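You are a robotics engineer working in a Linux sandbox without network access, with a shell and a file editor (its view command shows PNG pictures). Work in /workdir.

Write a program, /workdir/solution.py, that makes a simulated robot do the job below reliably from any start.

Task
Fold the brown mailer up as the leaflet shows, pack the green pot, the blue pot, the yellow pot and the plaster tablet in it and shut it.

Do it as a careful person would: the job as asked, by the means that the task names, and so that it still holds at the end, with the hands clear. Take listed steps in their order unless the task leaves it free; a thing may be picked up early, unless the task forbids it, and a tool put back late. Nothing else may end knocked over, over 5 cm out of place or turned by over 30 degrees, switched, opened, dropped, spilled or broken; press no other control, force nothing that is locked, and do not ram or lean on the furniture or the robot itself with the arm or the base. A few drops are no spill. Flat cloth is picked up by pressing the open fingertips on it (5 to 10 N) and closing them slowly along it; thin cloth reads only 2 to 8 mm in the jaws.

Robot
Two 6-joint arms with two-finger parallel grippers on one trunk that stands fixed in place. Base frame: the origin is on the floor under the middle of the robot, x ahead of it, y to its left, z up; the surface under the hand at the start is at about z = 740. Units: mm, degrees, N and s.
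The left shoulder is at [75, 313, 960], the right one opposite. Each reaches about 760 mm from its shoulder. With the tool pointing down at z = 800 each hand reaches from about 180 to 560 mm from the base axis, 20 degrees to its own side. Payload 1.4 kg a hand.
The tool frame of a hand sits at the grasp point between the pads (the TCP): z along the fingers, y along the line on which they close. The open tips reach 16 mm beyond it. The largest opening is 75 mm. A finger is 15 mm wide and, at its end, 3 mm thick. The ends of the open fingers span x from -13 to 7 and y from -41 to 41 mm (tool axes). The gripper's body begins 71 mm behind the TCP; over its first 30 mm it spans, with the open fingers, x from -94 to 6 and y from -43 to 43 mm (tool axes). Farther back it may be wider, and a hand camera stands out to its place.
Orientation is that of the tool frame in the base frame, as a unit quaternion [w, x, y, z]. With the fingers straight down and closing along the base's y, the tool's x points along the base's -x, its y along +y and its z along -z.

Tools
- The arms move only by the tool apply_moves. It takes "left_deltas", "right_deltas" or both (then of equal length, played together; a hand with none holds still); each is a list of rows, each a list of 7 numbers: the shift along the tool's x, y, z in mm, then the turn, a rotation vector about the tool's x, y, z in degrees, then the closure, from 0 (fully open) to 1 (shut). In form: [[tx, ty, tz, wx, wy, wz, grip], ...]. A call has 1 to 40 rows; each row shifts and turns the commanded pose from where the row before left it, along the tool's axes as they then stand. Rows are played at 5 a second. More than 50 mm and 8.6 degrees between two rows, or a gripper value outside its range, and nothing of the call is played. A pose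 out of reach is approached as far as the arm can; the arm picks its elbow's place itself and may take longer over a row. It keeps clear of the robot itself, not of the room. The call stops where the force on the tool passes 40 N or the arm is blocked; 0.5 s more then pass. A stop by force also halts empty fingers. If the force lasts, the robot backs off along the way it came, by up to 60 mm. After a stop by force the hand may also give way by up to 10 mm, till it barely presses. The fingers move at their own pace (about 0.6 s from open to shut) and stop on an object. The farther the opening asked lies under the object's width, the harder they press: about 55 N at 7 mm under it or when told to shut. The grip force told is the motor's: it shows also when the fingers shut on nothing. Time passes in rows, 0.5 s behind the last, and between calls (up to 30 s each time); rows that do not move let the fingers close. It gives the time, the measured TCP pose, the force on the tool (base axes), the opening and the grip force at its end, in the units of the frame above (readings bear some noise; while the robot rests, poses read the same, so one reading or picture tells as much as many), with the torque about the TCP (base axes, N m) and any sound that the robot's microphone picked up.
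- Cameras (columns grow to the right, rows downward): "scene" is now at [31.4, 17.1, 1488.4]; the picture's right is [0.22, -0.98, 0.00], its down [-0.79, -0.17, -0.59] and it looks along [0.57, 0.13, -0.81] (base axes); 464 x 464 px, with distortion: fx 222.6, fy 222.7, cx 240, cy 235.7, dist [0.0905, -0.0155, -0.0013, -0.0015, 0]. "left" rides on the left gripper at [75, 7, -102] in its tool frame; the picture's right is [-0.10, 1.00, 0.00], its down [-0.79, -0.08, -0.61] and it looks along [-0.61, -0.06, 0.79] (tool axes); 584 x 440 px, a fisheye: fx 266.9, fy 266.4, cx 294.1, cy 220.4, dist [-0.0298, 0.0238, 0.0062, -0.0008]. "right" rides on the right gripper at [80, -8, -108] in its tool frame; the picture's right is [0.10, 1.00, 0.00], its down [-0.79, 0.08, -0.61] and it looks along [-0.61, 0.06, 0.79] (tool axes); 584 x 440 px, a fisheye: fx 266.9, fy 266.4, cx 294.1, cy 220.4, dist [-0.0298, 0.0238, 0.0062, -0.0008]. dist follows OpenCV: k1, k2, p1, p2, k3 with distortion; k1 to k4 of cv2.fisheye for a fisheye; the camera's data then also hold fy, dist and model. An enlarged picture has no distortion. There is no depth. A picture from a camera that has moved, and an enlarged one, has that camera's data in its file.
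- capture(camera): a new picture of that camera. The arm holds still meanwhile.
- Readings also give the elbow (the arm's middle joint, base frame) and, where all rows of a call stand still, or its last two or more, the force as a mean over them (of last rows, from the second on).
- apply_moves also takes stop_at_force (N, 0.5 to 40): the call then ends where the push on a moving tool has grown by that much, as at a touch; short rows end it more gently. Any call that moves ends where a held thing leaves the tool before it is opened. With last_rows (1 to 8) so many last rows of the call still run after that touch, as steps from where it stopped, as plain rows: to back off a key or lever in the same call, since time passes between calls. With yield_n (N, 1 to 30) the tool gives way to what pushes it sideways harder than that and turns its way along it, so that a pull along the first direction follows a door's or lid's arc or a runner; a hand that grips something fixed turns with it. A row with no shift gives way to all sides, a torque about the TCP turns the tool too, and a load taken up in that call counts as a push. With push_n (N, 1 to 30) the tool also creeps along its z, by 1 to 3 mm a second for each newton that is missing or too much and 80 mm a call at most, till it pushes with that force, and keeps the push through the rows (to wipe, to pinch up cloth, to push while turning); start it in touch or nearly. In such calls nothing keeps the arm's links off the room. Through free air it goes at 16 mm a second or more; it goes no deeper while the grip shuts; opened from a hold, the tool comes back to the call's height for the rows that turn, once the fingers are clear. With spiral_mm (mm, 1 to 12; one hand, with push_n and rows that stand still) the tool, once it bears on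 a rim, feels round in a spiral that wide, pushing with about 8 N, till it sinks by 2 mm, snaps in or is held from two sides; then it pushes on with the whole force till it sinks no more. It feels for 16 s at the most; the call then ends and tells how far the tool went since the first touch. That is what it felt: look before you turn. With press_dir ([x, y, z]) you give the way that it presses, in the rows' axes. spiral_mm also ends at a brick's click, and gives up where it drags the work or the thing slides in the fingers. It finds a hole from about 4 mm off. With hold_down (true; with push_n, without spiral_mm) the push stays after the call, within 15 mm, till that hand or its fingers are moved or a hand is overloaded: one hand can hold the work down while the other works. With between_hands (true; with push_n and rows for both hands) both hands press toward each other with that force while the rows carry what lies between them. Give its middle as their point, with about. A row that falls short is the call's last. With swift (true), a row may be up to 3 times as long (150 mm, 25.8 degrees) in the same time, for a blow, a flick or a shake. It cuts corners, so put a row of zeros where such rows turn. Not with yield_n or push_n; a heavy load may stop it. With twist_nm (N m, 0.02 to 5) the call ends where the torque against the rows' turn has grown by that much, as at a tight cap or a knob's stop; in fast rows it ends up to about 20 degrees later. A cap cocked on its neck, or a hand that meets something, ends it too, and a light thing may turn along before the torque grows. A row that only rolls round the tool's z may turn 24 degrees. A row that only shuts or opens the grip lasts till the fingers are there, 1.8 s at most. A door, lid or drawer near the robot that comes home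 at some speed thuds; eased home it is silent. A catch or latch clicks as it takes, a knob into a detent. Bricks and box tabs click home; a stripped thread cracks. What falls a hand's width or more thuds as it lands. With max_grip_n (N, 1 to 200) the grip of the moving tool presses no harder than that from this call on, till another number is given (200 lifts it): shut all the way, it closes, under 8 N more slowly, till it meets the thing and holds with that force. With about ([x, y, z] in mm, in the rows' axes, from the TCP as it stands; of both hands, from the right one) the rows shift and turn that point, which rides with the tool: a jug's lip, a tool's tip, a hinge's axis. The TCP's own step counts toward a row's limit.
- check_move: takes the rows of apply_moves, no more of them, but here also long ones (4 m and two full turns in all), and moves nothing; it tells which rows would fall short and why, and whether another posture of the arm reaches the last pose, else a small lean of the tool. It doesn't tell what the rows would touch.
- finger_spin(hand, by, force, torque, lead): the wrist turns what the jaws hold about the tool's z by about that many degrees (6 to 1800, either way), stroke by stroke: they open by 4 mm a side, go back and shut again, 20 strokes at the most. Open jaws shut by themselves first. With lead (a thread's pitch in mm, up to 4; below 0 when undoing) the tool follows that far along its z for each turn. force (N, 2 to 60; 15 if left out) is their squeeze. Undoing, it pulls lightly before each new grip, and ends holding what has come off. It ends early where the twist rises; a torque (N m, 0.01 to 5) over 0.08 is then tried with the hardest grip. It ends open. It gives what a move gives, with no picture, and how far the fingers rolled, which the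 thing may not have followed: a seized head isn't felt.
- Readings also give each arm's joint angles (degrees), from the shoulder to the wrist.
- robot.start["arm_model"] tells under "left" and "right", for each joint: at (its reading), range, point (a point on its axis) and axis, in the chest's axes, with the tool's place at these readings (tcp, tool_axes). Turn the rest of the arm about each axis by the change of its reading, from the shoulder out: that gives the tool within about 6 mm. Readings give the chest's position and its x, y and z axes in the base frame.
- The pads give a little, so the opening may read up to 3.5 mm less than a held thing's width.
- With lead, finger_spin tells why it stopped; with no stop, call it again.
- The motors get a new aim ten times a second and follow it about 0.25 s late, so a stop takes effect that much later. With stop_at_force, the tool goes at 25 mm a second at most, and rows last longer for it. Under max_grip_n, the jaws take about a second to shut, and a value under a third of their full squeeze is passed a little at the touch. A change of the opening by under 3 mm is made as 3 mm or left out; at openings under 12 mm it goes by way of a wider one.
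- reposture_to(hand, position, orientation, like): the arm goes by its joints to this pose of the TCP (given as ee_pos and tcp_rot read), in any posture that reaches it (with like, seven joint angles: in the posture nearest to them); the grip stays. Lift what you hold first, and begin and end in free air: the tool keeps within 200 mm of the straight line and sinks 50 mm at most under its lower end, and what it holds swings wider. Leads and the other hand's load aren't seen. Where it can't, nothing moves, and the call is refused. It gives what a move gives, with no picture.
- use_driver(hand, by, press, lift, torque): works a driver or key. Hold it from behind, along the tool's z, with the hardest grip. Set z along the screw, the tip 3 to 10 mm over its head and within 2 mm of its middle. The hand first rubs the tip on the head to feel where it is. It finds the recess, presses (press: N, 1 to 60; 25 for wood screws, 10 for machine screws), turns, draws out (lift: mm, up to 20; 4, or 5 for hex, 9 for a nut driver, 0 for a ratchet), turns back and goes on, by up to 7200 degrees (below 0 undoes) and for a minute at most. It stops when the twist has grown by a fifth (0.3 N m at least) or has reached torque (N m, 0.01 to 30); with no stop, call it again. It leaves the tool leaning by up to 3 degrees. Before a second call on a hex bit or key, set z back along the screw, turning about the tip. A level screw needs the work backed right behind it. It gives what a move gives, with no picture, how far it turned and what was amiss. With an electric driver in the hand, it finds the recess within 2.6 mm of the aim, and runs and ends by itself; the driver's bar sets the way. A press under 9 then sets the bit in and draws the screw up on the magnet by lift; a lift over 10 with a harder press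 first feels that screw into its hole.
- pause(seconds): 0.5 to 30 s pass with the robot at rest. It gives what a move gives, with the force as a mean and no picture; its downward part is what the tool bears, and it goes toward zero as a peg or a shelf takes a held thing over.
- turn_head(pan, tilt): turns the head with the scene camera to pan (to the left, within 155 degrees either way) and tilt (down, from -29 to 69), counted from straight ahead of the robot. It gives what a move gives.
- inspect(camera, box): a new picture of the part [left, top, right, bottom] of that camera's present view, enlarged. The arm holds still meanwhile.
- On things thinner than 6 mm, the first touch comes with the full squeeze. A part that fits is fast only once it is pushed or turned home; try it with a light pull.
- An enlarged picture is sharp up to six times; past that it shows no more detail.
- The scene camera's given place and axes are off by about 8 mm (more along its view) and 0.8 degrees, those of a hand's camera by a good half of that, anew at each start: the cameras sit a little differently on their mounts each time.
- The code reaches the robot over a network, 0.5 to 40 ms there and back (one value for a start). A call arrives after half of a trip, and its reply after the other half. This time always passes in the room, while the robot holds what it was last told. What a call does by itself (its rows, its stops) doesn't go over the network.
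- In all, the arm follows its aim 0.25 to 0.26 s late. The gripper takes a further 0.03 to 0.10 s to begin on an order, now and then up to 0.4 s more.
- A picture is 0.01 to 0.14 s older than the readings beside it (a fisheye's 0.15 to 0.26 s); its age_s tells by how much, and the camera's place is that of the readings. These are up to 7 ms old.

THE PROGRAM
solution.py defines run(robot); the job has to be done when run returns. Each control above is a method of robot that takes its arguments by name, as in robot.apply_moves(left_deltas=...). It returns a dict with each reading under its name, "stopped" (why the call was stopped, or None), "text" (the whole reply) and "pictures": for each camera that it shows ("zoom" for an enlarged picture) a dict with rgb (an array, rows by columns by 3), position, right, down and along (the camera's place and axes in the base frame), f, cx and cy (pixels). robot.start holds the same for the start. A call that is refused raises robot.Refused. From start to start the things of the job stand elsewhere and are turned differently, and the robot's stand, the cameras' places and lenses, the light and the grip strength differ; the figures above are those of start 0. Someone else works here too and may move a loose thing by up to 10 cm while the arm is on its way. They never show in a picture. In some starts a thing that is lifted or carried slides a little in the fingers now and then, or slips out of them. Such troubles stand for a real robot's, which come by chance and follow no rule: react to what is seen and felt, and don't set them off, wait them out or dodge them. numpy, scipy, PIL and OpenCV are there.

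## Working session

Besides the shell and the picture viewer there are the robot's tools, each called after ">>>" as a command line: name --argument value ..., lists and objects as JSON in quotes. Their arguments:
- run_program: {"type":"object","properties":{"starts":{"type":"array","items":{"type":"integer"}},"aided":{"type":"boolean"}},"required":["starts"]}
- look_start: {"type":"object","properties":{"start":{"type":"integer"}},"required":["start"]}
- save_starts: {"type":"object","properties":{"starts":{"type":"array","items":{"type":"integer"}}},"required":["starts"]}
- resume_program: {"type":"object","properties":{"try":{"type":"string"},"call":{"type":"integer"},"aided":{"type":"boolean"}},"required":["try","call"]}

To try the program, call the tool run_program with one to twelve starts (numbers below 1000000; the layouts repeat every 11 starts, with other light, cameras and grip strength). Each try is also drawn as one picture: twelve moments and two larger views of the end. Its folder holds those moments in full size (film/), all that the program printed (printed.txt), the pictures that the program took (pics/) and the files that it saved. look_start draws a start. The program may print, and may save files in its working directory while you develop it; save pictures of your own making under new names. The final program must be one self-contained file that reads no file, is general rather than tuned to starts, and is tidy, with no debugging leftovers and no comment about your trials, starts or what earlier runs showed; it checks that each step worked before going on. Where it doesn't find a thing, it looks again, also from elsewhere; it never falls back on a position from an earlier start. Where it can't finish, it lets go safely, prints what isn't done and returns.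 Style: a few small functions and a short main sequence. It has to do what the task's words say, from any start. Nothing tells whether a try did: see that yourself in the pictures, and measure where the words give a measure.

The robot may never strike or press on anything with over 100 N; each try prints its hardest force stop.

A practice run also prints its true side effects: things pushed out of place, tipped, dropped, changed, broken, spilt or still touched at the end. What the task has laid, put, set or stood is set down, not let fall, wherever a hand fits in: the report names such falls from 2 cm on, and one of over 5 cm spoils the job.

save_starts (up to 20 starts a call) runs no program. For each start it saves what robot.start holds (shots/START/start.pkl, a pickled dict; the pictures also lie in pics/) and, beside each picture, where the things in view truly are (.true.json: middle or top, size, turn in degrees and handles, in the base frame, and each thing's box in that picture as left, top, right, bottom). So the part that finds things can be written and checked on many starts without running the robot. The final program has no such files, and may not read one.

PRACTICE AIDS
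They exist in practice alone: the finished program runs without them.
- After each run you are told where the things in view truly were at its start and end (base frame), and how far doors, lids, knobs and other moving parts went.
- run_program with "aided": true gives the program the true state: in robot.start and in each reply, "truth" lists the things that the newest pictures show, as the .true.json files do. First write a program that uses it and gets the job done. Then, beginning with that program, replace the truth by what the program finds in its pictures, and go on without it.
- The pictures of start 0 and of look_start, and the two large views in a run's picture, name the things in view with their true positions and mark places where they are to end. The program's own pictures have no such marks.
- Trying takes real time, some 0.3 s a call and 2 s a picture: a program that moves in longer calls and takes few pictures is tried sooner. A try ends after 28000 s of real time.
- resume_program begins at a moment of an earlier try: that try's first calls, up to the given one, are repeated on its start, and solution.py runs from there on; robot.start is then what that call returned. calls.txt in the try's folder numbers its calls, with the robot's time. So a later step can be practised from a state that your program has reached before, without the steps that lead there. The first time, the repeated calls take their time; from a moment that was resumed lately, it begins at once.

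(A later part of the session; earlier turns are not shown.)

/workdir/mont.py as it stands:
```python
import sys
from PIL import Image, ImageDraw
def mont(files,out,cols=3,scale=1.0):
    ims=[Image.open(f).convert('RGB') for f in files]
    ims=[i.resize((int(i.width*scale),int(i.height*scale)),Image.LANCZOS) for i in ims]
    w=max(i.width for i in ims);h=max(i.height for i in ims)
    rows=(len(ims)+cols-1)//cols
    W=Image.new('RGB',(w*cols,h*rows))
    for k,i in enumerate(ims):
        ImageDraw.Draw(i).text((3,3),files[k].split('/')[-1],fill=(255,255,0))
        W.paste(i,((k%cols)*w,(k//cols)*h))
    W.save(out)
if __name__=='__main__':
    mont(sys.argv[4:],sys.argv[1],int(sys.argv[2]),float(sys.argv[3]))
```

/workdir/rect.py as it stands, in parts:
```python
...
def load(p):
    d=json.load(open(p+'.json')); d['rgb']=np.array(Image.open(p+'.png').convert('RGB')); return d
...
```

```bash
cd /workdir && cat steps.py && cat model.py
```

```text
from dev import *
def park(b,h,P,Q,yaw=None):
    b.setM(BASE); A=radial(h,P); az=lambda p:np.degrees(np.arctan2(p[1]+300*SG[h],p[0]-60))
    B=rv([0,0,az(Q)-az(P)])@A
    b.G(h,(*P,90),A,0.1); b.W(h,[((*P,30),),((*P,6),)],step=15)
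    b.W(h,[((*P,6),None,1)],max_grip_n=20); w=b.last[h+'_grip_width']
    b.W(h,[((*P,70),)],step=25); b.G(h,(*Q,70),B); b.W(h,[((*Q,18),)]); b.W(h,[((*Q,5),)],step=5)
    b.W(h,[((*Q,5),None,.2)],max_grip_n=200); b.W(h,[((*Q,90),)],step=25); print('parked w',w)
def drag(b,M0,M1,turn,N=14):
    "one stroke from frame M0 to M1 (turn = yaw change)"
    b.setM(BASE); c0,c1=M0(0,45,0),M1(0,45,0); n=int(max(np.linalg.norm(c1-c0)/12,abs(turn)/5))+2; ways={}
    for h in (L,R):
        pts=[(c0+(c1-c0)*t+90*np.array(spin(-SG[h]*90+turn*(t-.5))))*[1,1,0]+[0,0,3] for t in np.linspace(0,1,n)]
        ways[h]=[(p,radial(h,p,lo=15),1,.3*N*unit(pts[min(i+1,n-1)]-pts[max(i-1,0)])+[0,0,-N]) for i,p in enumerate(pts)]
        b.G(h,pts[0]+[0,0,60],ways[h][0][1],1)
    at=lambda i,zs,F=(0,0,0):{h:[(w[i][0]+[0,0,z],w[i][1],1,F) for z in zs] for h,w in ways.items()}
    b.W2(at(0,[40,22,12,8,4,0])); b.W2(at(0,[0],(0,0,-N/2))); b.W2(at(0,[0],(0,0,-N))); b.W2(ways); b.W2(at(-1,[0],(0,0,-N/2))); b.W2(at(-1,[5,30,60]))
def lift(b,U=-40,lean=30,T=50):
    WT=lambda tt,ln,yaw:rv([0,0,yaw])@walltool(L,tt,ln)
    Q=WT(76,-8,15); b.side[L]=-np.sign(Q[2,1]); b.G(L,(U,-112,50),Q,.15); H=(35,82)
    RH=tool(sph(22,165),spin(-25)); b.G(R,(*H,70),RH,1); b.W(R,[((*H,12),)]); b.W(R,[((*H,2),)],step=4); b.W(R,[((*H,2),None,None,(0,-2,-22))],step=25); b.see(L)
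    b.W(L,[((U,-110,8),)]); b.W(L,[((U,-110,0),None,None,(0,0,-3))],step=4); z0=b.tip(L)[2]
    b.W(L,[((U,-100,z0),None,None,(0,0,-3)),((U,-100,z0),None,None,(0,6,-3))],step=8); dv=b.tip(L)[1]+100; print('z0',z0,'dv',dv,b.box())
    for seg in ([(0,76,-8,15,51,6),(2,76,-8,15,51,6),(4,76,0,15,51,6)],[(5,76,15,15,51,6),(5,76,30,15,51,6)],[(6,66,30,5,51,6),(8,56,30,0,51,6)],[(14,52,30,0,51,6),(20,50,30,0,50,6)],[(28,50,30,0,46,5),(36,T,lean,0,36,3),(44,T,lean,0,26,1),(T,T,lean,0,20,0)]):
        b.W(L,[(wallpt(U,t,t,r)-1.5*n_(t)+(0,dv*(t<40),z0*(t<40)),WT(tt,ln,yaw),None,-f*e(t)+(.5+t/60)*n_(t)) for t,tt,ln,yaw,r,f in seg],step=8)
        print(b.sb(L,'front','back','lid'))
        if seg[0][0]==14: b.W(R,[((*H,2),None,None,(0,-3,-14))],step=25)
    b.see(L)
    b.W(L,[(wallpt(U,T,T,20),None,g,1.5*n_(T)) for g in(.35,.55,.75,.9,1,1)]); b.side[L]=0
    print('pinch',b.sb(L,'front','back','lid'),b.last['left_grip_width'])
    b.W(R,[((*H,5),),((60,90,60),),((220,60,120),)],step=30)
def held(h,x,y,az,beta,theta,F=(0,0,0),U=-40,r=20,lean=30,dz=0):
    Q=rv([0,0,az-90]); return np.array([x,y,dz])+Q@wallpt(U,beta,theta,r),Q@walltool(h,theta,lean),1,Q@np.array(F,float)
def pitch(b):
    b.setM(BASE); S=lambda m='':print(m,b.sb(L,'front','back','lid'))
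    b.W(L,[held(L,406-22*t,27-52*t,-2+60*t,50+10*t,50+15*t,dz=8) for t in np.linspace(0,1,7)])
    b.W(L,[held(L,400-.53*d,-.85*d,58,t,t,(0,1.5,-4)) for t,d in zip(range(70,141,10),(30,30,25,15,5,0,0,0))]+[held(L,400,0,58,156,156,(0,0,-10))]); b.last=b.r.pause(seconds=5); b.show(L); S('top')
    b.W(L,[held(L,400,0,58,t,t,dz=z) for t,z in((135,5),(120,15),(105,20),(90,20),(75,20))],step=20); S('back'); b.W(L,[held(L,400,0,58-58*t,70-50*t,75+15*t,dz=12) for t in np.linspace(0,1,8)]+[held(L,400,0,0,8,90,dz=5)],step=20)
    b.W(L,[held(L,400,0,0,0,85,(0,0,-8))],step=8); S('down')
from model import at
def grip(b,h):
    "remember where the holder has the front wall"
    b.hold=(h,b.tip(h)[0],b.tip(h)[2]-1.5,b.tip(h)[1]-wallpt(0,0,85,b.tip(h)[2]-1.5)[1]); print('hold',b.hold)
def hold(b,beta,theta,N=10):
    h,U,r,dv=b.hold; return (wallpt(U,beta,theta,r)+[0,dv,0],walltool(h,theta,30),1,np.array([0,0,-N]))
def mir(h,Q):
    "tool of the right hand -> the mirrored one for the left hand"
    return Q if h==R else np.diag([-1,1,1])@Q@np.diag([1,-1,1])
def ears(b,h,order=('front','back')):
    s=SG[h]; n='R' if s>0 else 'L'; b.side[h]=0
    for w in order:
        sv=-1 if w=='front' else 1; ear=n+w+' ear'; Q=mir(h,tool(sph(42,190 if w=='front' else 150),spin(0)))
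        tip=lambda a,r=30,off=5:at({'front':b.A['front'],'back':b.A['back'],ear:a},ear,s*(99.7+r),sv*(49+22),-off)
        b.G(h,tip(-25,38)+[s*50,0,50],Q,1); b.see(h); b.W(h,[(tip(-25,34),)],step=20)
        b.W(h,[(tip(a),) for a in range(-10,136,15)]+[(tip(146,30,0),None,None,1.5*unit(tip(150)-tip(140)))],step=10); b.see(h)
        b.last=b.r.pause(seconds=3); b.show(h); print(ear,b.sb(h,ear,'front','back'))
        b.W(h,[(tip(a,36,8),) for a in(115,90,60)]+[(tip(50,50,10)+[s*30,0,40],)],step=20); b.see(h); print(ear,'rest',b.sb(h,ear,'front','back'))
def roll(b,h):
    s=SG[h]; n='R' if s>0 else 'L'; o=b.hold[0]; V=-20; names=(n+'outer',n+'wall top',n+'inner',n+'front ear',n+'back ear','front','back')
    RT=lambda lean:mir(h,rv([0,lean,0])@rv([15,0,0])@tool([0,0,-1],[0,-1,0]))
    b.side[h]=np.sign(RT(45)[2,1]); pt=lambda u,z,lean,w,F=(0,0,0):((s*u,V,z),RT(lean),1-w/75,np.array(F)*[s,1,1])
    S=lambda m='':print(m,b.sb(h,*names),b.last[h+'_grip_width'])
    b.G(h,*pt(240,50,45,0)[:3]); b.W(o,[hold(b,10,80,0),hold(b,22,85,0),hold(b,36,90,0)]); b.see(h); S('pitched')
    b.W(h,[pt(225,14,45,0),pt(196,12,45,0),pt(190,30,45,0)],step=10); S('under')
    b.W(o,[hold(b,22,80,0),hold(b,10,72,0),hold(b,0,72,10)]); b.see(h); S('laid')
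    b.W(h,[pt(178,48,45,0),pt(170,58,45,15),pt(160,68,45,35),pt(150,74,45,58)],step=10); S('opened')
    b.W(h,[pt(130,82,45,58),pt(110,84,45,58),pt(92,80,45,58)],step=10); b.see(h); S('up')
    b.W(o,[hold(b,0,82),hold(b,0,90)]); S('front up')
    for p in((78,75,45,58),(65,69,45,58),(62,53,31,52),(67,35,18,41),(80,23,9,26),(95,18,0,11),(98,18,0,0)):
        b.W(h,[pt(*p)],step=8); b.see(h); S(p)
    b.see()

def names(h): n='R' if h==R else 'L'; return (n+'outer',n+'wall top',n+'inner',n+'front ear',n+'back ear','front','back','lid')
def backup(b):
    S=lambda m='':print(m,b.sb(L,*names(R)),b.last['left_grip_width'])
    p,Q=b.tip(L),b.want[L][1]; b.W(L,[(p,Q,1),(p,Q,.7),(p+[-30,0,60],Q,.7),(p+[-130,0,90],Q,.5)],step=20); b.see(L); S('released')
    ear=lambda a,u=-122,r=20:np.array([u,49,1.5])+r*e(180-a); a=b.A['back']; Q=walltool(L,100,42)
    b.G(L,ear(a,-190,70),Q,.45); b.see(L); b.W(L,[(ear(a,-150,40),),(ear(a),)],step=12); b.see(L); S('at ear')
    b.W(L,[(ear(a),None,g) for g in(.7,.85,1,1)]); S('pinched')
    for t in(85,90,95):
        b.W(L,[(ear(t),walltool(L,180-t,42),1,(0,0,-10))],step=8); S(t)
    b.see(L); b.W(L,[(ear(90),walltool(L,90,42),1),(ear(90),None,.6),(ear(90,-190,70),None,.6)]); b.see(L); S('left')
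def tilt(b,h,ang,N=0):
    "the holder of a side wall rolls the box about that wall's foot"
    p,Q=b.side_hold; Z=rv([0,SG[h]*ang,0]); c=np.array([SG[h]*104,0,0]); return (c+Z@(p-c),Z@Q,1,(0,0,-N))
def roll2(b,h,V=-20):
    s=SG[h]; o=L if h==R else R
    RT=lambda lean:mir(h,rv([0,lean,0])@rv([22,0,0])@tool([0,0,-1],[0,-1,0]))
    b.side[h]=np.sign(RT(45)[2,1]); pt=lambda u,z,lean,w,F=(0,0,0):((s*u,V,z),RT(lean),1-w/75,np.array(F)*[s,1,1])
    S=lambda m='':print(m,b.sb(h,*names(h)),b.last[h+'_grip_width'])
    b.G(h,*pt(250,60,45,0)[:3]); b.W(o,[tilt(b,o,5),tilt(b,o,10)]); b.see(h); S('tilted')
    b.W(h,[pt(228,14,45,0),pt(194,12,45,0),pt(190,30,45,0)],step=10); S('under')
    b.W(o,[tilt(b,o,4),tilt(b,o,0,10)]); S('laid')
    b.W(h,[pt(178,48,45,0),pt(170,58,45,15),pt(160,68,45,35),pt(150,74,45,58)],step=10); S('opened')
    b.W(h,[pt(130,82,45,58),pt(110,84,45,58),pt(92,80,45,58)],step=10); b.see(h); S('up')
    for p in((78,75,45,58),(65,69,45,58),(62,53,31,52),(67,35,18,41),(80,23,9,26),(95,18,0,11),(98,18,0,0)):
        b.W(h,[pt(*p)],step=8); S(p)
    b.see(h); print(b.last['text'][-300:])
import numpy as np
from lib import rv
# name: (parent, hinge point, outward direction, outline in the flat blank)
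def mirror(P): return [(-u,v) for u,v in P]
def sym(P): return P+mirror(P)[::-1]
PANELS={'base':(None,(0,0),(0,0),sym([(103,-49.2),(103,49)])),
 'front':('base',(0,-49.2),(0,-1),sym([(0,-89),(8,-92),(11,-100),(99.7,-100),(99.7,-49.2)])),
 'back':('base',(0,49),(0,1),sym([(99.7,49),(99.7,100.3)])),
 'lid':('back',(0,100.3),(0,1),sym([(91.7,100.3),(91.7,194.4)])),
 'tuck':('lid',(0,194.4),(0,1),sym([(87,194.4),(87,219),(84,229),(77,236),(67,239)]))}
for s,n in((1,'R'),(-1,'L')):
    m=(lambda P:P) if s>0 else mirror
    PANELS.update({n+'front ear':('front',(s*99.7,0),(s,0),m([(99.7,-51),(144,-51),(144,-82),(120,-98),(99.7,-98)])),
     n+'back ear':('back',(s*99.7,0),(s,0),m([(99.7,51),(144,51),(144,82),(120,98),(99.7,98)])),
     n+'outer':('base',(s*103.3,0),(s,0),m([(103.3,-50),(154.5,-50),(154.5,50),(103.3,50)])),
     n+'wall top':(n+'outer',(s*154.5,0),(s,0),m([(154.5,-46),(161.2,-46),(161.2,46),(154.5,46)])),
     n+'inner':(n+'wall top',(s*161.2,0),(s,0),m([(161.2,-46),(210,-43.5),(210,-10),(212.5,-10),(212.5,10),(210,10),(210,43.5),(161.2,46)])),
     n+'lid wing':('lid',(s*91.7,0),(s,0),m([(91.7,102),(107,107),(121,118),(130,131),(133,142),(133,172),(91.7,188)]))})
def frames(A):
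    T={}
    for n,(par,p,d,_) in PANELS.items():
        if par is None: T[n]=(np.eye(3),np.array([0,0,1.5])); continue
        Q=rv(np.cross([*d,0],[0,0,1])*A.get(n,0)); p=np.array([*p,0.]); Rp,tp=T[par]; T[n]=(Rp@Q,tp+Rp@(p-Q@p))
    return T
def outline(A):
    return {n:np.c_[PANELS[n][3],np.zeros(len(PANELS[n][3]))]@Q.T+t for n,(Q,t) in frames(A).items()}
import cv2
def _fill(P,st=4):
    P=np.array(P,np.float32); g=np.stack(np.meshgrid(np.arange(P[:,0].min(),P[:,0].max()+.1,st),np.arange(P[:,1].min(),P[:,1].max()+.1,st)),-1).reshape(-1,2)
    g=[x for x in g if cv2.pointPolygonTest(P,(float(x[0]),float(x[1])),False)>=0]+[a+(b-a)*t for a,b in zip(P,np.roll(P,1,0)) for t in np.linspace(0,1,int(np.linalg.norm(b-a)/st)+2)]
    return np.c_[np.array(g),np.zeros(len(g))]
FILL={n:_fill(v[3]) for n,v in PANELS.items()}
def clouds(A): return {n:FILL[n]@Q.T+t for n,(Q,t) in frames(A).items()}
def at(A,n,u,v,w=0): Q,t=frames(A)[n]; return Q@[u,v,w]+t
```

>>> resume_program --try "030_start0" --call 119 --aided true

```text
start 0: the program ran to its end; ended at 266 s after 49 calls; force stops 0; side effects: post box right side is still touched; post box right inner is still touched; post box left inner is still touched; picture: runs/032_start0/film.png
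truly, at the start (base frame, mm): brown mailer middle [416.0, 61.0, 741.0], turned -94.0 degrees; green pot middle [593.0, 257.0, 754.0], turned 108.0 degrees; brown mailer inside top [420.0, 60.0, 743.0], turned -94.0 degrees; blue pot middle [528.0, 335.0, 754.0], turned 101.0 degrees; yellow pot middle [586.0, -125.0, 754.0], turned 15.0 degrees; plaster tablet middle [559.0, -211.0, 750.0], turned -95.0 degrees; tall blue weir middle [500.0, -400.0, 784.0], turned -90.0 degrees; middle yellow weir middle [500.0, -440.0, 779.0], turned -90.0 degrees; trap lid middle [388.0, -595.0, 753.0], turned -90.0 degrees; low green weir middle [500.0, -360.0, 774.0], turned -90.0 degrees; trap tank middle [570.0, -609.0, 792.0], turned -90.0 degrees; brown mailer left inner wall middle [428.0, 246.0, 741.0], turned to 0.0 degrees (shut 90.0, open 0.0); brown mailer right inner wall middle [404.0, -125.0, 741.0], turned to 0.0 degrees (shut 90.0, open 0.0); brown mailer left wall top middle [426.0, 218.0, 741.0], turned to 0.0 degrees (shut 90.0, open 0.0); plate middle [680.0, 690.0, 831.0], turned 90.0 degrees; brown mailer left front ear middle [351.0, 186.0, 741.0], turned to -0.0 degrees (shut 90.0, open 0.0)
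truly, at the end (base frame, mm): brown mailer middle [429.0, -7.0, 742.0], turned -88.0 degrees; green pot middle [400.0, 377.0, 754.0], turned 125.0 degrees; brown mailer inside top [433.0, -7.0, 743.0], turned -88.0 degrees; blue pot middle [330.0, 376.0, 754.0], turned 113.0 degrees; yellow pot middle [329.0, -299.0, 754.0], turned -4.0 degrees; plaster tablet middle [331.0, -367.0, 750.0], turned -116.0 degrees; brown mailer right front ear middle [402.0, -108.0, 767.0], turned to 89.8 degrees (shut 90.0, open 0.0); brown mailer left inner wall middle [425.0, 117.0, 750.0], turned to 7.1 degrees (shut 90.0, open 0.0); brown mailer right wall top middle [433.0, -107.0, 794.0], turned to 56.0 degrees (shut 90.0, open 0.0); brown mailer right inner wall middle [433.0, -104.0, 771.0], turned to 123.1 degrees (shut 90.0, open 0.0); brown mailer right outer wall middle [433.0, -110.0, 767.0], turned to 90.5 degrees (shut 90.0, open 0.0); brown mailer left back ear middle [466.0, 92.0, 772.0], turned to 95.6 degrees (shut 90.0, open 0.0); brown mailer left outer wall middle [425.0, 122.0, 742.0], turned to -0.0 degrees (shut 90.0, open 0.0); brown mailer left front ear middle [374.0, 112.0, 765.0], turned to -1.1 degrees (shut 90.0, open 0.0); brown mailer left wall top middle [424.0, 144.0, 743.0], turned to 157.9 degrees (shut 90.0, open 0.0); brown mailer right back ear middle [473.0, -105.0, 772.0], turned to 89.9 degrees (shut 90.0, open 0.0)
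truly, parts that move: brown mailer left inner wall turns from 90 (shut) to 0 (open) degrees: 0 at the start, 0 to 13.4 on the way, 7.1 at the end; brown mailer right inner wall turns from 90 (shut) to 0 (open) degrees: 0 at the start, 0 to 123.1 on the way, 123.1 at the end; brown mailer left wall top turns from 90 (shut) to 0 (open) degrees: 0 at the start, 0 to 157.9 on the way, 157.9 at the end; brown mailer left front ear turns from 90 (shut) to 0 (open) degrees: -0 at the start, -7.2 to -0 on the way, -1.1 at the end; brown mailer right front ear turns from 90 (shut) to 0 (open) degrees: 89.8 at the start, 89.8 to 89.8 on the way, 89.8 at the end; brown mailer right wall top turns from 90 (shut) to 0 (open) degrees: 57 at the start, 55.9 to 57 on the way, 56 at the end; brown mailer right outer wall turns from 90 (shut) to 0 (open) degrees: 90.5 at the start, 90.5 to 90.5 on the way, 90.5 at the end; brown mailer front wall turns from 90 (shut) to 0 (open) degrees: 86.5 at the start, 84.9 to 86.5 on the way, 84.9 at the end
released tip[-161  -45   97] [90, 57, 122, 90, 90, 86, 68, 1] box[2 2 2] yaw-89.0 tilt0 37.2
at ear tip[-116   71   24] [90, 57, 122, 90, 90, 86, 68, 1] box[2 2 2] yaw-89.0 tilt0 41.2
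pinched tip[-116   67   24] [90, 57, 122, 90, 90, 86, 68, 1] box[2 2 2] yaw-89.0 tilt0 7.0
85 tip[-120   61   22] [90, 57, 122, 90, 90, 86, 68, 1] box[ 1 -1  2] yaw-87.0 tilt0 7.7
90 tip[-122   58   22] [90, 57, 122, 90, 90, 86, 68, 1] box[ 0 -4  2] yaw-86.0 tilt0 9.0
95 tip[-123   56   22] [90, 57, 122, 90, 90, 86, 68, 1] box[ 0 -5  2] yaw-85.0 tilt0 10.2
left tip[-186   58   69] [90, 57, 122, 90, 90, 86, 68, 1] box[ 1 -4  2] yaw-86.0 tilt1 30.1
DUMP backup 217.6
Lfront ear tip[-68 -31  21] [-1, 86, 68] box[ 2 -3  2] yaw-87.0 tilt1
Lfront ear rest tip[-166  -10   62] [-1, 86, 68] box[ 2 -3  2] yaw-87.0 tilt1
Lback ear tip[-70  52  31] [158, 85, 65] box[5 0 2] yaw-90.0 tilt0
Lback ear rest tip[-165   38   73] [90, 85, 65] box[ 4 -1  2] yaw-89.0 tilt0
DUMP earsL 244.3
tilted tip[-245   -8   57] [1, 0, 0, -1, 90, 85, 65, 1] box[ 5 -3 19] yaw-88.0 tilt10 0.0
under tip[-184  -10   25] [1, 0, 0, -1, 90, 85, 65, 1] box[ 5 -3 19] yaw-88.0 tilt10 0.0
laid tip[-185  -10   23] [3, 18, 13, -1, 90, 85, 65, 1] box[ 3 -2  5] yaw-88.0 tilt2 0.0
opened tip[-151  -11   63] [3, 79, 11, -1, 90, 85, 65, 1] box[ 3 -3  4] yaw-88.0 tilt1 57.6
up tip[-93  -6  76] [3, 112, 8, -1, 90, 85, 65, 1] box[ 3 -3  2] yaw-88.0 tilt0 57.8
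(78, 75, 45, 58) tip[-79  -6  73] [3, 134, 7, -1, 90, 85, 65, 1] box[ 4 -3  2] yaw-88.0 tilt0 57.7
(65, 69, 45, 58) tip[-63  -6  70] [3, 149, 7, -1, 90, 85, 65, 1] box[ 4 -3  2] yaw-88.0 tilt0 57.7
(62, 53, 31, 52) tip[-56  -5  56] [0, 150, 7, -1, 90, 85, 65, 1] box[ 4 -3  2] yaw-88.0 tilt0 51.7
(67, 35, 18, 41) tip[-59  -4  40] [0, 153, 7, -1, 90, 85, 65, 1] box[ 4 -3  2] yaw-88.0 tilt0 40.6
(80, 23, 9, 26) tip[-70  -4  29] [0, 156, 7, -1, 92, 85, 65, 1] box[ 4 -3  2] yaw-88.0 tilt0 25.6
(95, 18, 0, 11) tip[-84  -3  22] [0, 157, 6, -1, 94, 85, 65, 1] box[ 4 -3  2] yaw-88.0 tilt0 10.6
(98, 18, 0, 0) tip[-91  -2  21] [0, 158, 7, -1, 96, 85, 65, 1] box[ 4 -3  2] yaw-88.0 tilt0 0.0
t_joint angles: [30.7, 34.1, 0.0, 106.6, 26.8, 97.1, 31.0]
right_elbow: [204.0, -214.0, 1179.1]
left joints allow a turn about the tool's z of: [160.0, -80.0]
chest position: [-0.3, 0.0, 959.8]
chest axes: [[1.0, 0.0, 0.0001], [0.0, 1.0, -0.0001], [-0.0001, 0.0001, 1.0]]
head pan, tilt: [12.5, 54.0]
DUMP rolledL 266.2
```

```bash
cd /workdir && ls runs/032_start0/pics | head -40; head -c 2500 runs/032_start0/printed.txt; python3 mont.py m.png 3 0.7 $(ls runs/032_start0/pics/*.png | head -9)
```

```text
154_left.json
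154_left.png
156_left.json
156_left.png
159_left.json
159_left.png
164_left.json
164_left.png
167_left.json
167_left.png
170_left.json
170_left.png
173_left.json
173_left.png
177_left.json
177_left.png
179_left.json
179_left.png
182_left.json
182_left.png
186_left.json
186_left.png
190_left.json
190_left.png
196_left.json
196_left.png
204_left.json
204_left.png
released tip[-161  -45   97] [90, 57, 122, 90, 90, 86, 68, 1] box[2 2 2] yaw-89.0 tilt0 37.2
at ear tip[-116   71   24] [90, 57, 122, 90, 90, 86, 68, 1] box[2 2 2] yaw-89.0 tilt0 41.2
pinched tip[-116   67   24] [90, 57, 122, 90, 90, 86, 68, 1] box[2 2 2] yaw-89.0 tilt0 7.0
85 tip[-120   61   22] [90, 57, 122, 90, 90, 86, 68, 1] box[ 1 -1  2] yaw-87.0 tilt0 7.7
90 tip[-122   58   22] [90, 57, 122, 90, 90, 86, 68, 1] box[ 0 -4  2] yaw-86.0 tilt0 9.0
95 tip[-123   56   22] [90, 57, 122, 90, 90, 86, 68, 1] box[ 0 -5  2] yaw-85.0 tilt0 10.2
left tip[-186   58   69] [90, 57, 122, 90, 90, 86, 68, 1] box[ 1 -4  2] yaw-86.0 tilt1 30.1
DUMP backup 217.6
Lfront ear tip[-68 -31  21] [-1, 86, 68] box[ 2 -3  2] yaw-87.0 tilt1
Lfront ear rest tip[-166  -10   62] [-1, 86, 68] box[ 2 -3  2] yaw-87.0 tilt1
Lback ear tip[-70  52  31] [158, 85, 65] box[5 0 2] yaw-90.0 tilt0
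Lback ear rest tip[-165   38   73] [90, 85, 65] box[ 4 -1  2] yaw-89.0 tilt0
DUMP earsL 244.3
tilted tip[-245   -8   57] [1, 0, 0, -1, 90, 85, 65, 1] box[ 5 -3 19] yaw-88.0 tilt10 0.0
under tip[-184  -10   25] [1, 0, 0, -1, 90, 85, 65, 1] box[ 5 -3 19] yaw-88.0 tilt10 0.0
laid tip[-185  -10   23] [3, 18, 13, -1, 90, 85, 65, 1] box[ 3 -2  5] yaw-88.0 tilt2 0.0
opened tip[-151  -11   63] [3, 79, 11, -1, 90, 85, 65, 1] box[ 3 -3  4] yaw-88.0 tilt1 57.6
up tip[-93  -6  76] [3, 112, 8, -1, 90, 85, 65, 1] box[ 3 -3  2] yaw-88.0 tilt0 57.8
(78, 75, 45, 58) tip[-79  -6  73] [3, 134, 7, -1, 90, 85, 65, 1] box[ 4 -3  2] yaw-88.0 tilt0 57.7
(65, 69, 45, 58) tip[-63  -6  70] [3, 149, 7, -1, 90, 85, 65, 1] box[ 4 -3  2] yaw-88.0 tilt0 57.7
(62, 53, 31, 52) tip[-56  -5  56] [0, 150, 7, -1, 90, 85, 65, 1] box[ 4 -3  2] yaw-88.0 tilt0 51.7
(67, 35, 18, 41) tip[-59  -4  40] [0, 153, 7, -1, 90, 85, 65, 1] box[ 4 -3  2] yaw-88.0 tilt0 40.6
(80, 23, 9, 26) tip[-70  -4  29] [0, 156, 7, -1, 92, 85, 65, 1] box[ 4 -3  2] yaw-88.0 tilt0 25.6
(95, 18, 0, 11) tip[-84  -3  22] [0, 157, 6, -1, 94, 85, 65, 1] box[ 4 -3  2] yaw-88.0 tilt0 10.6
(98, 18, 0, 0) tip[-91  -2  21] [0, 158, 7, -1, 96, 85, 65, 1] box[ 4 -3  2] yaw-88.0 tilt0 0.0
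t_joint angles: [30.7, 34.1, 0.0, 106.6, 26.8, 97.1, 31.0]
right_elbow: [204.0, -214.0, 1179.1]
left joints allow a turn about the tool's z of: [160.0, -80.0]
chest position: [-0.3, 0.0, 959.8]
chest axes: [[1.0, 0.0, 0.0001], [0.0, 1.0, -0.0001], [-0.0001, 0.0001, 1.0]]
head pan, tilt: [12.5, 54.0]
DUMP rolledL 266.2
```

View /workdir/m.png

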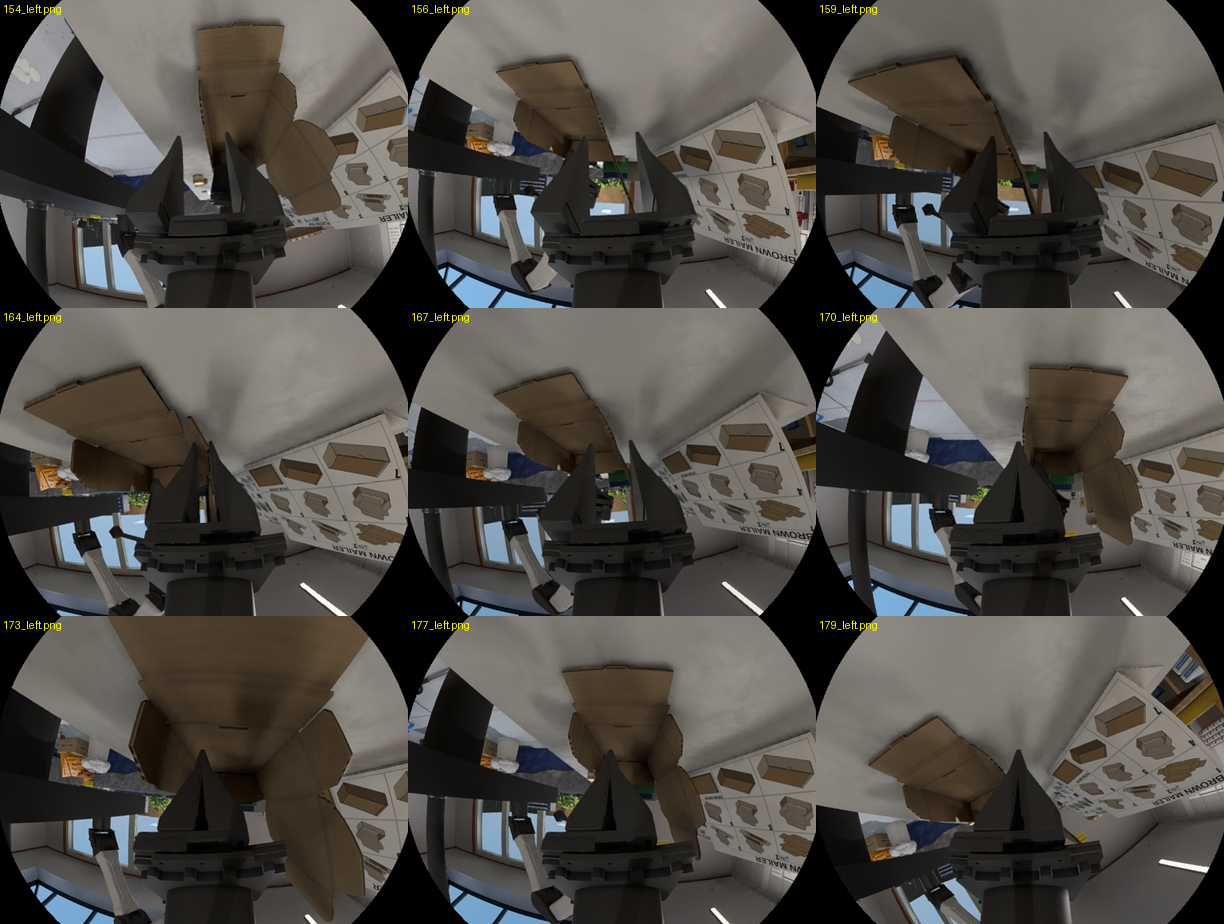

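```bash
cd /workdir && grep -v '^left\|^right' runs/030_start0/printed.txt | tail -32; echo; cat runs/031_start0/printed.txt | cut -c1-200 | head -40
```

```text
top tip[463 156  57] [3, 141, 13] box[470  90  36] yaw-31.0 tilt155
back tip[382  35 131] [6, 73, 1] box[429  36  73] yaw-32.0 tilt68
down tip[363  31  16] [82, 73, 1] box[416  -4   3] yaw-90.0 tilt1
[416.  -4. 740.]
hold ('left', np.float64(-34.64756102685603), np.float64(14.338336211502451), np.float64(-2.663300827627502))
DUMP walls 142.2
Rfront ear tip[ 74 -41  23] [172, 86, 73] box[8 6 1] yaw-90.0 tilt0
Rfront ear tip[ 74 -41  23] [172, 86, 73] box[8 6 1] yaw-91.0 tilt0
Rfront ear rest tip[170 -21  65] [99, 86, 73] box[8 6 1] yaw-91.0 tilt0
Rback ear tip[74 44 34] [153, 86, 70] box[8 6 1] yaw-91.0 tilt0
Rback ear tip[73 44 35] [154, 86, 70] box[8 7 1] yaw-91.0 tilt0
Rback ear rest tip[171  25  73] [88, 86, 70] box[8 7 1] yaw-91.0 tilt0
DUMP earsR 168.9
pitched tip[242 -22  50] [1, -99, 0, 99, 88, 50, 70] box[ 8 21 32] yaw-90.0 tilt37 0.0
under tip[196 -22  27] [5, -99, 2, 99, 88, 50, 70] box[ 7 20 32] yaw-90.0 tilt36 0.0
laid tip[193 -25  27] [14, -99, 7, 99, 88, 69, 70] box[-4 12  1] yaw-87.0 tilt0 0.0
opened tip[155 -21  70] [47, -99, 7, 99, 87, 69, 70] box[-4 12  1] yaw-88.0 tilt0 57.6
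up tip[ 95 -20  79] [91, -99, 5, 99, 91, 69, 70] box[-4 12  1] yaw-88.0 tilt0 57.7
front up tip[ 95 -20  79] [91, -99, 7, 105, 92, 87, 70] box[-1 16  1] yaw-88.0 tilt0 57.6
(78, 75, 45, 58) tip[ 86 -21  74] [91, -99, 12, 107, 93, 87, 70] box[-1 16  1] yaw-88.0 tilt0 57.6
(65, 69, 45, 58) tip[ 69 -23  70] [91, -99, 10, 107, 97, 87, 70] box[-1 16  1] yaw-88.0 tilt0 57.7
(62, 53, 31, 52) tip[ 61 -22  59] [91, -99, 22, 104, 101, 87, 70] box[-1 16  1] yaw-88.0 tilt0 51.7
(67, 35, 18, 41) tip[ 62 -21  45] [91, -99, 46, 99, 102, 87, 70] box[-1 16  1] yaw-88.0 tilt0 40.8
(80, 23, 9, 26) tip[ 74 -20  33] [90, -99, 86, 99, 93, 87, 70] box[-1 16  1] yaw-88.0 tilt0 26.3
(95, 18, 0, 11) tip[ 87 -19  28] [89, -99, 111, 90, 89, 87, 69] box[-1 16  1] yaw-88.0 tilt0 13.4
(98, 18, 0, 0) tip[ 94 -19  28] [90, -99, 122, 90, 90, 86, 69] box[-1 16  1] yaw-88.0 tilt0 8.2
DUMP rolled 194.0

5 tip[ 94 -19  29] [90, 57, 122, 90, 90, 86, 68] box[-1 16  1] yaw-88.0 tilt0 8.0 ['chest axes', 'head pan, tilt', 'truth', 'pictures']
['chest axes: [[1.0, 0.0, 0.0002], [0.0, 1.0, 0.0], [-0.0002, 0.0, 1.0]]', 'head pan, tilt: [12.5, 54.0]']
10 tip[ 94 -20  28] [90, 57, 122, 90, 90, 86, 68] box[-1 16  1] yaw-88.0 tilt0 8.0 ['chest axes', 'head pan, tilt', 'truth', 'pictures']
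['chest axes: [[1.0, 0.0, 0.0002], [0.0, 1.0, 0.0], [-0.0002, 0.0, 1.0]]', 'head pan, tilt: [12.5, 54.0]']
20 tip[ 94 -21  26] [90, 57, 122, 90, 90, 86, 68] box[-1 16  1] yaw-88.0 tilt0 8.0 ['chest axes', 'head pan, tilt', 'truth', 'pictures']
['chest axes: [[1.0, 0.0, 0.0004], [0.0, 1.0, -0.0001], [-0.0004, 0.0001, 1.0]]', 'head pan, tilt: [12.5, 54.0]']
open tip[ 83 -17  31] [90, 42, 119, 90, 90, 87, 68] box[-1 16  1] yaw-88.0 tilt0 17.3 ['chest axes', 'head pan, tilt', 'truth', 'pictures']
up tip[ 89 -20  86] [51, 35, 72, 90, 86, 87, 68] box[ 0 15  1] yaw-89.0 tilt0 19.7 ['chest axes', 'head pan, tilt', 'truth', 'pictures']
```

```bash
cd /workdir && python3 -c "
import pickle
r=pickle.load(open('last_rolled.pkl','rb'))
for t in r['truth']: print(t)
"; cat dry.py; cat clear.py
```

```text
{'name': 'brown mailer', 'centre': [432.0, -3.0, 741.0], 'size': [206.0, 98.0, 3.0], 'yaw': -88.0, 'tilt': 0, 'foot_top_z': [740.0, 743.0]}
{'name': 'green pot', 'centre': [400.0, 377.0, 754.0], 'size': [36.0, 36.0, 28.0], 'yaw': 125.0, 'tilt': 0, 'foot_top_z': [740.0, 768.0]}
{'name': 'yellow pot', 'centre': [329.0, -299.0, 754.0], 'size': [36.0, 36.0, 28.0], 'yaw': -4.0, 'tilt': 0, 'foot_top_z': [740.0, 768.0]}
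{'name': 'plaster tablet', 'centre': [331.0, -367.0, 750.0], 'size': [48.0, 32.0, 20.0], 'yaw': -116.0, 'tilt': 0, 'foot_top_z': [740.0, 760.0]}
{'name': 'brown mailer right front ear', 'centre': [406.0, -104.0, 767.0], 'handles': [[422.0, -104.0, 764.0]], 'moves': 'turns', 'axis': [-0.06, 0.0, 1.0], 'pivot': [385.0, -105.0, 768.0], 'now': 89.8, 'shut_open': [90.0, 0.0]}
{'name': 'brown mailer right wall top', 'centre': [435.0, -103.0, 794.0], 'moves': 'turns', 'axis': [-1.0, -0.04, 0.0], 'pivot': [435.0, -106.0, 792.0], 'now': 57.0, 'shut_open': [90.0, 0.0]}
{'name': 'brown mailer right inner wall', 'centre': [435.0, -100.0, 771.0], 'handles': [[435.0, -100.0, 754.0]], 'moves': 'turns', 'axis': [-1.0, -0.04, 0.0], 'pivot': [435.0, -100.0, 796.0], 'now': 122.2, 'shut_open': [90.0, 0.0]}
{'name': 'brown mailer right outer wall', 'centre': [435.0, -106.0, 767.0], 'moves': 'turns', 'axis': [-1.0, -0.04, 0.0], 'pivot': [435.0, -106.0, 741.0], 'now': 90.5, 'shut_open': [90.0, 0.0]}
{'name': 'brown mailer front wall', 'centre': [381.0, -5.0, 767.0], 'moves': 'turns', 'axis': [-0.04, 1.0, 0.0], 'pivot': [383.0, -5.0, 741.0], 'now': 86.5, 'shut_open': [90.0, 0.0]}
{'name': 'brown mailer left front ear', 'centre': [377.0, 116.0, 766.0], 'handles': [[377.0, 132.0, 762.0]], 'moves': 'turns', 'axis': [0.06, 0.0, -1.0], 'pivot': [378.0, 95.0, 768.0], 'now': -0.0, 'shut_open': [90.0, 0.0]}
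{'name': 'brown mailer right back ear', 'centre': [473.0, -102.0, 772.0], 'handles': [[457.0, -102.0, 774.0]], 'moves': 'turns', 'axis': [-0.36, -0.01, -0.93], 'pivot': [494.0, -101.0, 766.0], 'now': 89.9, 'shut_open': [90.0, 0.0]}
{'name': 'brown mailer left outer wall', 'centre': [427.0, 126.0, 742.0], 'moves': 'turns', 'axis': [1.0, 0.04, 0.0], 'pivot': [428.0, 100.0, 741.0], 'now': 0.8, 'shut_open': [90.0, 0.0]}
{'name': 'brown mailer back wall', 'centre': [490.0, -1.0, 765.0], 'moves': 'turns', 'axis': [0.04, -1.0, 0.0], 'pivot': [481.0, -2.0, 741.0], 'now': 68.7, 'shut_open': [90.0, 0.0]}
{'name': 'brown mailer left wall top', 'centre': [426.0, 155.0, 742.0], 'moves': 'turns', 'axis': [1.0, 0.04, 0.0], 'pivot': [426.0, 151.0, 742.0], 'now': -0.0, 'shut_open': [90.0, 0.0]}
{'name': 'brown mailer left back ear', 'centre': [485.0, 120.0, 764.0], 'handles': [[483.0, 136.0, 761.0]], 'moves': 'turns', 'axis': [0.36, 0.01, 0.93], 'pivot': [487.0, 99.0, 766.0], 'now': 0.8, 'shut_open': [90.0, 0.0]}
{'name': 'brown mailer right lid wing', 'centre': [520.0, -110.0, 834.0], 'handles': [[524.0, -126.0, 843.0]], 'moves': 'turns', 'axis': [-0.36, -0.01, -0.93], 'pivot': [519.0, -92.0, 832.0], 'now': 0.4, 'shut_open': [90.0, 0.0]}
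"""Kinematic dry run of solution.py: joint margins, table clearance and hand-hand clearance."""
import sys,json,pickle,runpy,numpy as np
from scipy.spatial.distance import cdist
from scipy.spatial.transform import Rotation as Ro
from kin import Kin
def finger_pts(w):
    P=[]
    for z,x0,t in [(16,-4,2),(8,-9,4),(0,-15,6),(-10,-24,9),(-20,-36,13),(-30,-50,18),(-40,-70,23),(-48,-92,25),(-58,-94,25),(-70,-94,25)]:
        for x in np.linspace(x0,6,int((6-x0)/12)+2):
            for s in(-1,1):
                for y in(w/2,w/2+t): P.append([x,s*y,z])
    return np.array(P)
def box(x,y,z,st=14):
    g=[np.linspace(a,b,int((b-a)/st)+2) for a,b in(x,y,z)]; P=np.stack(np.meshgrid(*g),-1).reshape(-1,3)
    return P[np.any([(P[:,i]==g[i][0])|(P[:,i]==g[i][-1]) for i in range(3)],0)]
BODY=np.vstack([box((-94,6),(-43,43),(-90,-62)),box((-82,-8),(-36,36),(-150,-90)),box((58,104),(-24,24),(-135,-95)),box((0,60),(-8,8),(-140,-125))])
def hand(p,R,w): return np.vstack([finger_pts(w),BODY])@R.T+p
def envelope(p,R,w,pts):
    F=finger_pts(w); H=hand(p,R,w); A=[np.linspace(pts[i],pts[i+1],n) for i,n in((1,8),(2,14),(3,6),(4,4))]
    return np.vstack([H]+A),np.r_[np.full(len(F),7.),np.where(BODY[:,0]>7,7.,14.),np.full(28,54.),np.full(4,25.)]
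PART=['fin']*len(finger_pts(0))+['cam' if x>7 else 'body' for x in BODY[:,0]]+['upper']*8+['fore']*14+['w1']*6+['w2']*4
class Refused(Exception): pass
class Fake:
    Refused=Refused; phys=True
    def __init__(s,n,start=None):
        st=pickle.load(open(f'/workdir/shots/{n}/start.pkl','rb')); s.k={h:Kin(st,h) for h in('left','right')}
        s.pics=dict(st['pictures'],zoom=st['pictures']['scene']); s.start=start or st; s.start.setdefault('truth',json.load(open(f'/workdir/shots/{n}/pics/000_scene.true.json'))['things']+[dict(name='brown mailer '+x,now=0) for x in ('front wall','back wall','lid')])
        s.q={h:np.array(s.start[h+'_joint angles'])[[0,1,3,4,5,6]] for h in s.k}
        s.p={h:s.k[h].fk(s.q[h])[0] for h in s.k}; s.R={h:s.k[h].fk(s.q[h])[1] for h in s.k}; s.w={h:75. for h in s.k}; s.n=0; s.t=0
    def reply(s,**k):
        r=dict(s.start); r['clock']=round(s.t,1)
        for h in s.k:
            q=Ro.from_matrix(s.R[h]).as_quat(); r[h+'_ee_pos']=s.p[h].tolist(); r[h+'_tcp_rot']=[q[3],*q[:3]]; r[h+'_joint angles']=np.insert(s.q[h],2,0).round(1).tolist(); r[h+'_grip_width']=s.w[h]
        r['pictures']=s.pics; return r
    def cloud(s,h):
        P,r=envelope(s.p[h],s.R[h],s.w[h],s.k[h].fk(s.q[h])[2]); return P,r
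    def apply_moves(s,left_deltas=None,right_deltas=None,**k):
        s.n+=1; D={h:d for h,d in(('left',left_deltas),('right',right_deltas)) if d}; n=len(list(D.values())[0]); assert n<=40; s.t+=.2*n+.5
        bad={}
        for i in range(n):
            for h,d in D.items():
                r=np.array(d[i]); assert np.linalg.norm(r[:3])<=50 and np.linalg.norm(r[3:6])<=8.6,r
                s.p[h]=s.p[h]+s.R[h]@r[:3]; s.R[h]=s.R[h]@Ro.from_rotvec(np.radians(r[3:6])).as_matrix(); s.w[h]=75*(1-r[6])
                s.q[h],e,m=s.k[h].ik(s.p[h],s.R[h],s.q[h])
                if e>1 or m<3: bad[h+' joints']=(s.q[h].round().tolist(),round(e))
                P=s.cloud(h)[0]; tipz=(s.p[h][2]+(s.R[h]@np.array([[0,0],[s.w[h]/2,-s.w[h]/2],[16,16]]))[2]).min()
                H=hand(s.p[h],s.R[h],s.w[h]); body=H[((H-s.p[h])@s.R[h][:,2])<-25][:,2].min()+max(0,740-tipz)
                if body<748 and s.phys: bad[h+' body z']=round(body-740)
            (A,a),(B,b)=s.cloud('left'),s.cloud('right'); D2=cdist(A,B)-a[:,None]-b; soft=np.isin(PART,['fin','cam'])*(0 if s.phys else 99); D2=D2+soft[:,None]+soft; d=D2.min(); ia,ib=divmod(D2.argmin(),len(B))
            if d<0: bad['gap']=min(bad.get('gap',(99,)),(round(d),PART[ia],PART[ib],i))
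            for h in D:
                P,r=s.cloud(h); e=(np.linalg.norm(np.maximum(0,np.maximum([-60,-380,880]-P,P-[130,380,925])),axis=1)-np.minimum(r,45))[np.array(PART)!='upper'].min()
                if e<0: bad[h+' plate']=round(e)
        if bad: print('!! call',s.n,bad)
        return s.reply()
    def __getattr__(s,name):
        def f(**k): s.n+=1; return s.reply()
        return f
if __name__=='__main__':
    import io,contextlib,dev
    dev.DRY=True
    for phys in(False,True):
        f=Fake(int(sys.argv[1])) if sys.argv[1].isdigit() else Fake(0,pickle.load(open(f'/workdir/last_{sys.argv[1]}.pkl','rb')))
        f.phys=phys; out=io.StringIO()
        if phys: dev.KP[:]=1e9
        try:
            with contextlib.redirect_stdout(out): runpy.run_path(sys.argv[2] if len(sys.argv)>2 else 'solution.py')['run'](f)
        finally:
            print('\n'.join(l for l in out.getvalue().split('\n') if l.startswith('!!'))); print('phys' if phys else 'cmd','calls',f.n,'time',round(f.t))
"""Static clearance tools in the mailer frame."""
import pickle,numpy as np
from scipy.spatial import cKDTree
from lib import *
from dev import sph
from scipy.spatial.distance import cdist
from dry import envelope,hand,finger_pts,BODY
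from kin import Kin
ST=pickle.load(open('/workdir/shots/0/start.pkl','rb')); K={h:Kin(ST,h) for h in('left','right')}
def conf(h,M,tip,R,w=0,side=0):
    "returns dict with hand cloud, arm cloud (base frame), joints, error, margin"
    R=M.R@R; p=M(*tip)-R@np.array([1,side*w/2,16]); k=K[h]
    q0=np.array([np.degrees(np.arctan2(p[1]-k.pt[0][1],p[0]-k.pt[0][0])),35,80,50,90,0.])
    q,e,m=k.ik(p,R,q0); pts=k.fk(q)[2]
    A=np.vstack([np.linspace(pts[i],pts[i+1],8) for i in(1,2,3,4)])
    return dict(E=envelope(p,R,w,pts),H=hand(p,R,w),A=A,q=q,e=e,m=m if e<1 else -e)
def gap(a,b,r=40):
    t=cKDTree(a['H']); u=cKDTree(b['H'])
    return dict(hh=t.query(b['H'])[0].min(),ha=t.query(b['A'])[0].min()-r,ah=u.query(a['A'])[0].min()-r,aa=cKDTree(a['A']).query(b['A'])[0].min()-2*r)
def rnd(d): return {k:round(v) for k,v in d.items()}
def egap(a,b):
    (A,r),(B,s)=a['E'],b['E']; return (cdist(A,B)-r[:,None]-s).min()
from dev import spin
import model
def dense(w):
    P=[]
    zs=np.array([16,8,0,-10,-20,-30,-40,-48,-58,-70]); x0=[-4,-9,-15,-24,-36,-50,-70,-92,-94,-94]; t0=[2,4,6,9,13,18,23,25,25,25]
    for z in np.r_[16:-20:-4,-20:-71:-8]:
        a,t=np.interp(-z,-zs,x0),np.interp(-z,-zs,t0)
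        for x in np.linspace(a,6,int((6-a)/5)+2):
            for s in(-1,1):
                for y in(w/2,w/2+t): P.append([x,s*y,z])
    return np.vstack([P,BODY])
_D={}
def handm(tip,Q,w=0,side=0):
    if w not in _D: _D[w]=dense(w)
    return (_D[w]-[1,side*w/2,16])@Q.T+tip
def boxgap(H,A,skip=()):
    t=cKDTree(H); return min((t.query(C)[0].min()-1.5,n) for n,C in model.clouds(A).items() if n not in skip)
```

```bash
cd /workdir
ls runs/028_start0 runs/029_start0; for r in 026 027 028 029; do echo == $r; grep -v '^left\|^right' runs/${r}_start0/printed.txt | cut -c1-150 | tail -16; done
```

```text
runs/028_start0:
calls.txt
film
film.png
pics
printed.txt
solution.py

runs/029_start0:
calls.txt
film
film.png
pics
printed.txt
solution.py
== 026
tip[374  14 115] [10, 41, 1] box[430  27  66] yaw-33.0 tilt52
tip[389  52 111] [13, 54, 1] box[436  55  55] yaw-32.0 tilt63
tip[403  81 108] [18, 73, 1] box[443  74  49] yaw-32.0 tilt73
tip[417 101 110] [23, 85, 1] box[450  83  50] yaw-31.0 tilt85
tip[433 120 107] [27, 99, 0] box[459  90  50] yaw-31.0 tilt99
tip[450 137  81] [8, 132, 1] box[462  82  38] yaw-31.0 tilt132
tip[456 146  71] [10, 137, 4] box[465  86  36] yaw-32.0 tilt142
tip[399  63 114] [8, 79, 1] box[436  53  52] yaw-32.0 tilt80
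tip[395  16  70] [49, 64, 1] box[439 -19  29] yaw-89.0 tilt34
tip[378  20  16] [86, 64, 1] box[430 -15   3] yaw-90.0 tilt1
DUMP walls 137.9
== 027
(145, 3, 0) tip[456 145  73] [3, 137, 5] box[465  85  37] yaw-32.0 tilt142
  rest tip[355 -12  78] [30, 62, 1] box[411   7  34] yaw-32.0 tilt40
(145, 3, 4) tip[453 141  75] [8, 136, 2] box[462  83  36] yaw-32.0 tilt137
  after tip[454 142  75] [8, 136, 2] box[462  83  36] yaw-32.0 tilt138
  rest tip[357 -14  77] [33, 70, 1] box[414   6  33] yaw-32.0 tilt39
(145, 3, 15) tip[455 142  76] [9, 136, 1] box[463  83  36] yaw-32.0 tilt137
  after tip[455 142  76] [9, 136, 1] box[463  83  36] yaw-32.0 tilt137
  rest tip[357 -15  76] [34, 71, 1] box[413   5  32] yaw-32.0 tilt38
(155, 6, 0) tip[461 151  63] [9, 139, 9] box[465  85  36] yaw-33.0 tilt148
  rest tip[359 -14  76] [34, 72, 0] box[416   7  32] yaw-31.0 tilt38
(158, 12, 0) tip[467 159  53] [1, 140, 19] box[469  90  35] yaw-33.0 tilt160
  rest tip[360 -16  79] [32, 73, 5] box[416   5  33] yaw-31.0 tilt39
(158, 12, 10) tip[470 162  49] [-6, 141, 24] box[471  92  35] yaw-33.0 tilt165
  after tip[471 163  46] [-10, 142, 26] box[471  92  35] yaw-33.0 tilt168
  rest tip[361 -18  79] [32, 75, 11] box[417   2  33] yaw-31.0 tilt39
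== 028
Rback ear rest tip[260  23  65] [0, -36, 94] box[10 63 93] yaw-83.0 tilt110
DUMP earsR 167.8
pitched tip[329 -18  65] [1, -99, 0, 0, 0, -38, 71] box[ 21  74 210] yaw-85.0 tilt108 0.0
under tip[280 -18  37] [1, -99, 0, 0, 0, -38, 71] box[ 21  74 211] yaw-85.0 tilt107 0.0
laid tip[280 -18  37] [1, -99, 0, 0, 0, -34, 90] box[11 51 69] yaw-82.0 tilt94 0.0
opened tip[239 -12  75] [1, -99, 0, 0, 0, -34, 90] box[11 51 69] yaw-82.0 tilt94 57.6
up tip[181  -8  74] [1, -99, 0, 0, 0, -34, 90] box[11 51 69] yaw-82.0 tilt94 57.6
front up tip[181  -8  74] [1, -99, 0, 0, 0, -34, 94] box[13 65 97] yaw-84.0 tilt110 57.6
(78, 75, 45, 58) tip[167  -7  70] [1, -99, 0, 0, 0, -34, 94] box[13 65 97] yaw-84.0 tilt110 57.6
(65, 69, 45, 58) tip[155  -4  66] [1, -99, 0, 0, 0, -34, 94] box[13 65 98] yaw-84.0 tilt110 57.6
(62, 53, 31, 52) tip[152  -6  47] [1, -99, 0, 0, 0, -34, 94] box[13 65 98] yaw-84.0 tilt110 51.6
(67, 35, 18, 41) tip[160  -5  31] [1, -99, 0, 0, 0, -34, 94] box[13 65 98] yaw-84.0 tilt110 40.6
(80, 23, 9, 26) tip[175  -7  21] [1, -99, 0, 0, 0, -34, 94] box[13 65 98] yaw-84.0 tilt110 25.6
(95, 18, 0, 11) tip[190  -8  17] [1, -99, 0, 0, 0, -34, 94] box[13 65 98] yaw-84.0 tilt110 10.6
(98, 18, 0, 0) tip[193  -8  17] [1, -99, 0, 0, 0, -34, 94] box[13 65 98] yaw-84.0 tilt110 0.0
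DUMP rolled 193.1
== 029
top tip[466 159  56] [0, 141, 15] box[472  93  36] yaw-31.0 tilt157
clock: 139.0
chest position: [-0.3, 0.0, 959.8]
chest axes: [[1.0, 0.0, 0.0001], [0.0, 1.0, 0.0], [-0.0001, 0.0, 1.0]]
head pan, tilt: [12.5, 54.0]
stops so far: 1
stopped in row 7 (left hand): the arm was blocked; the commanded pose is now the measured one
```

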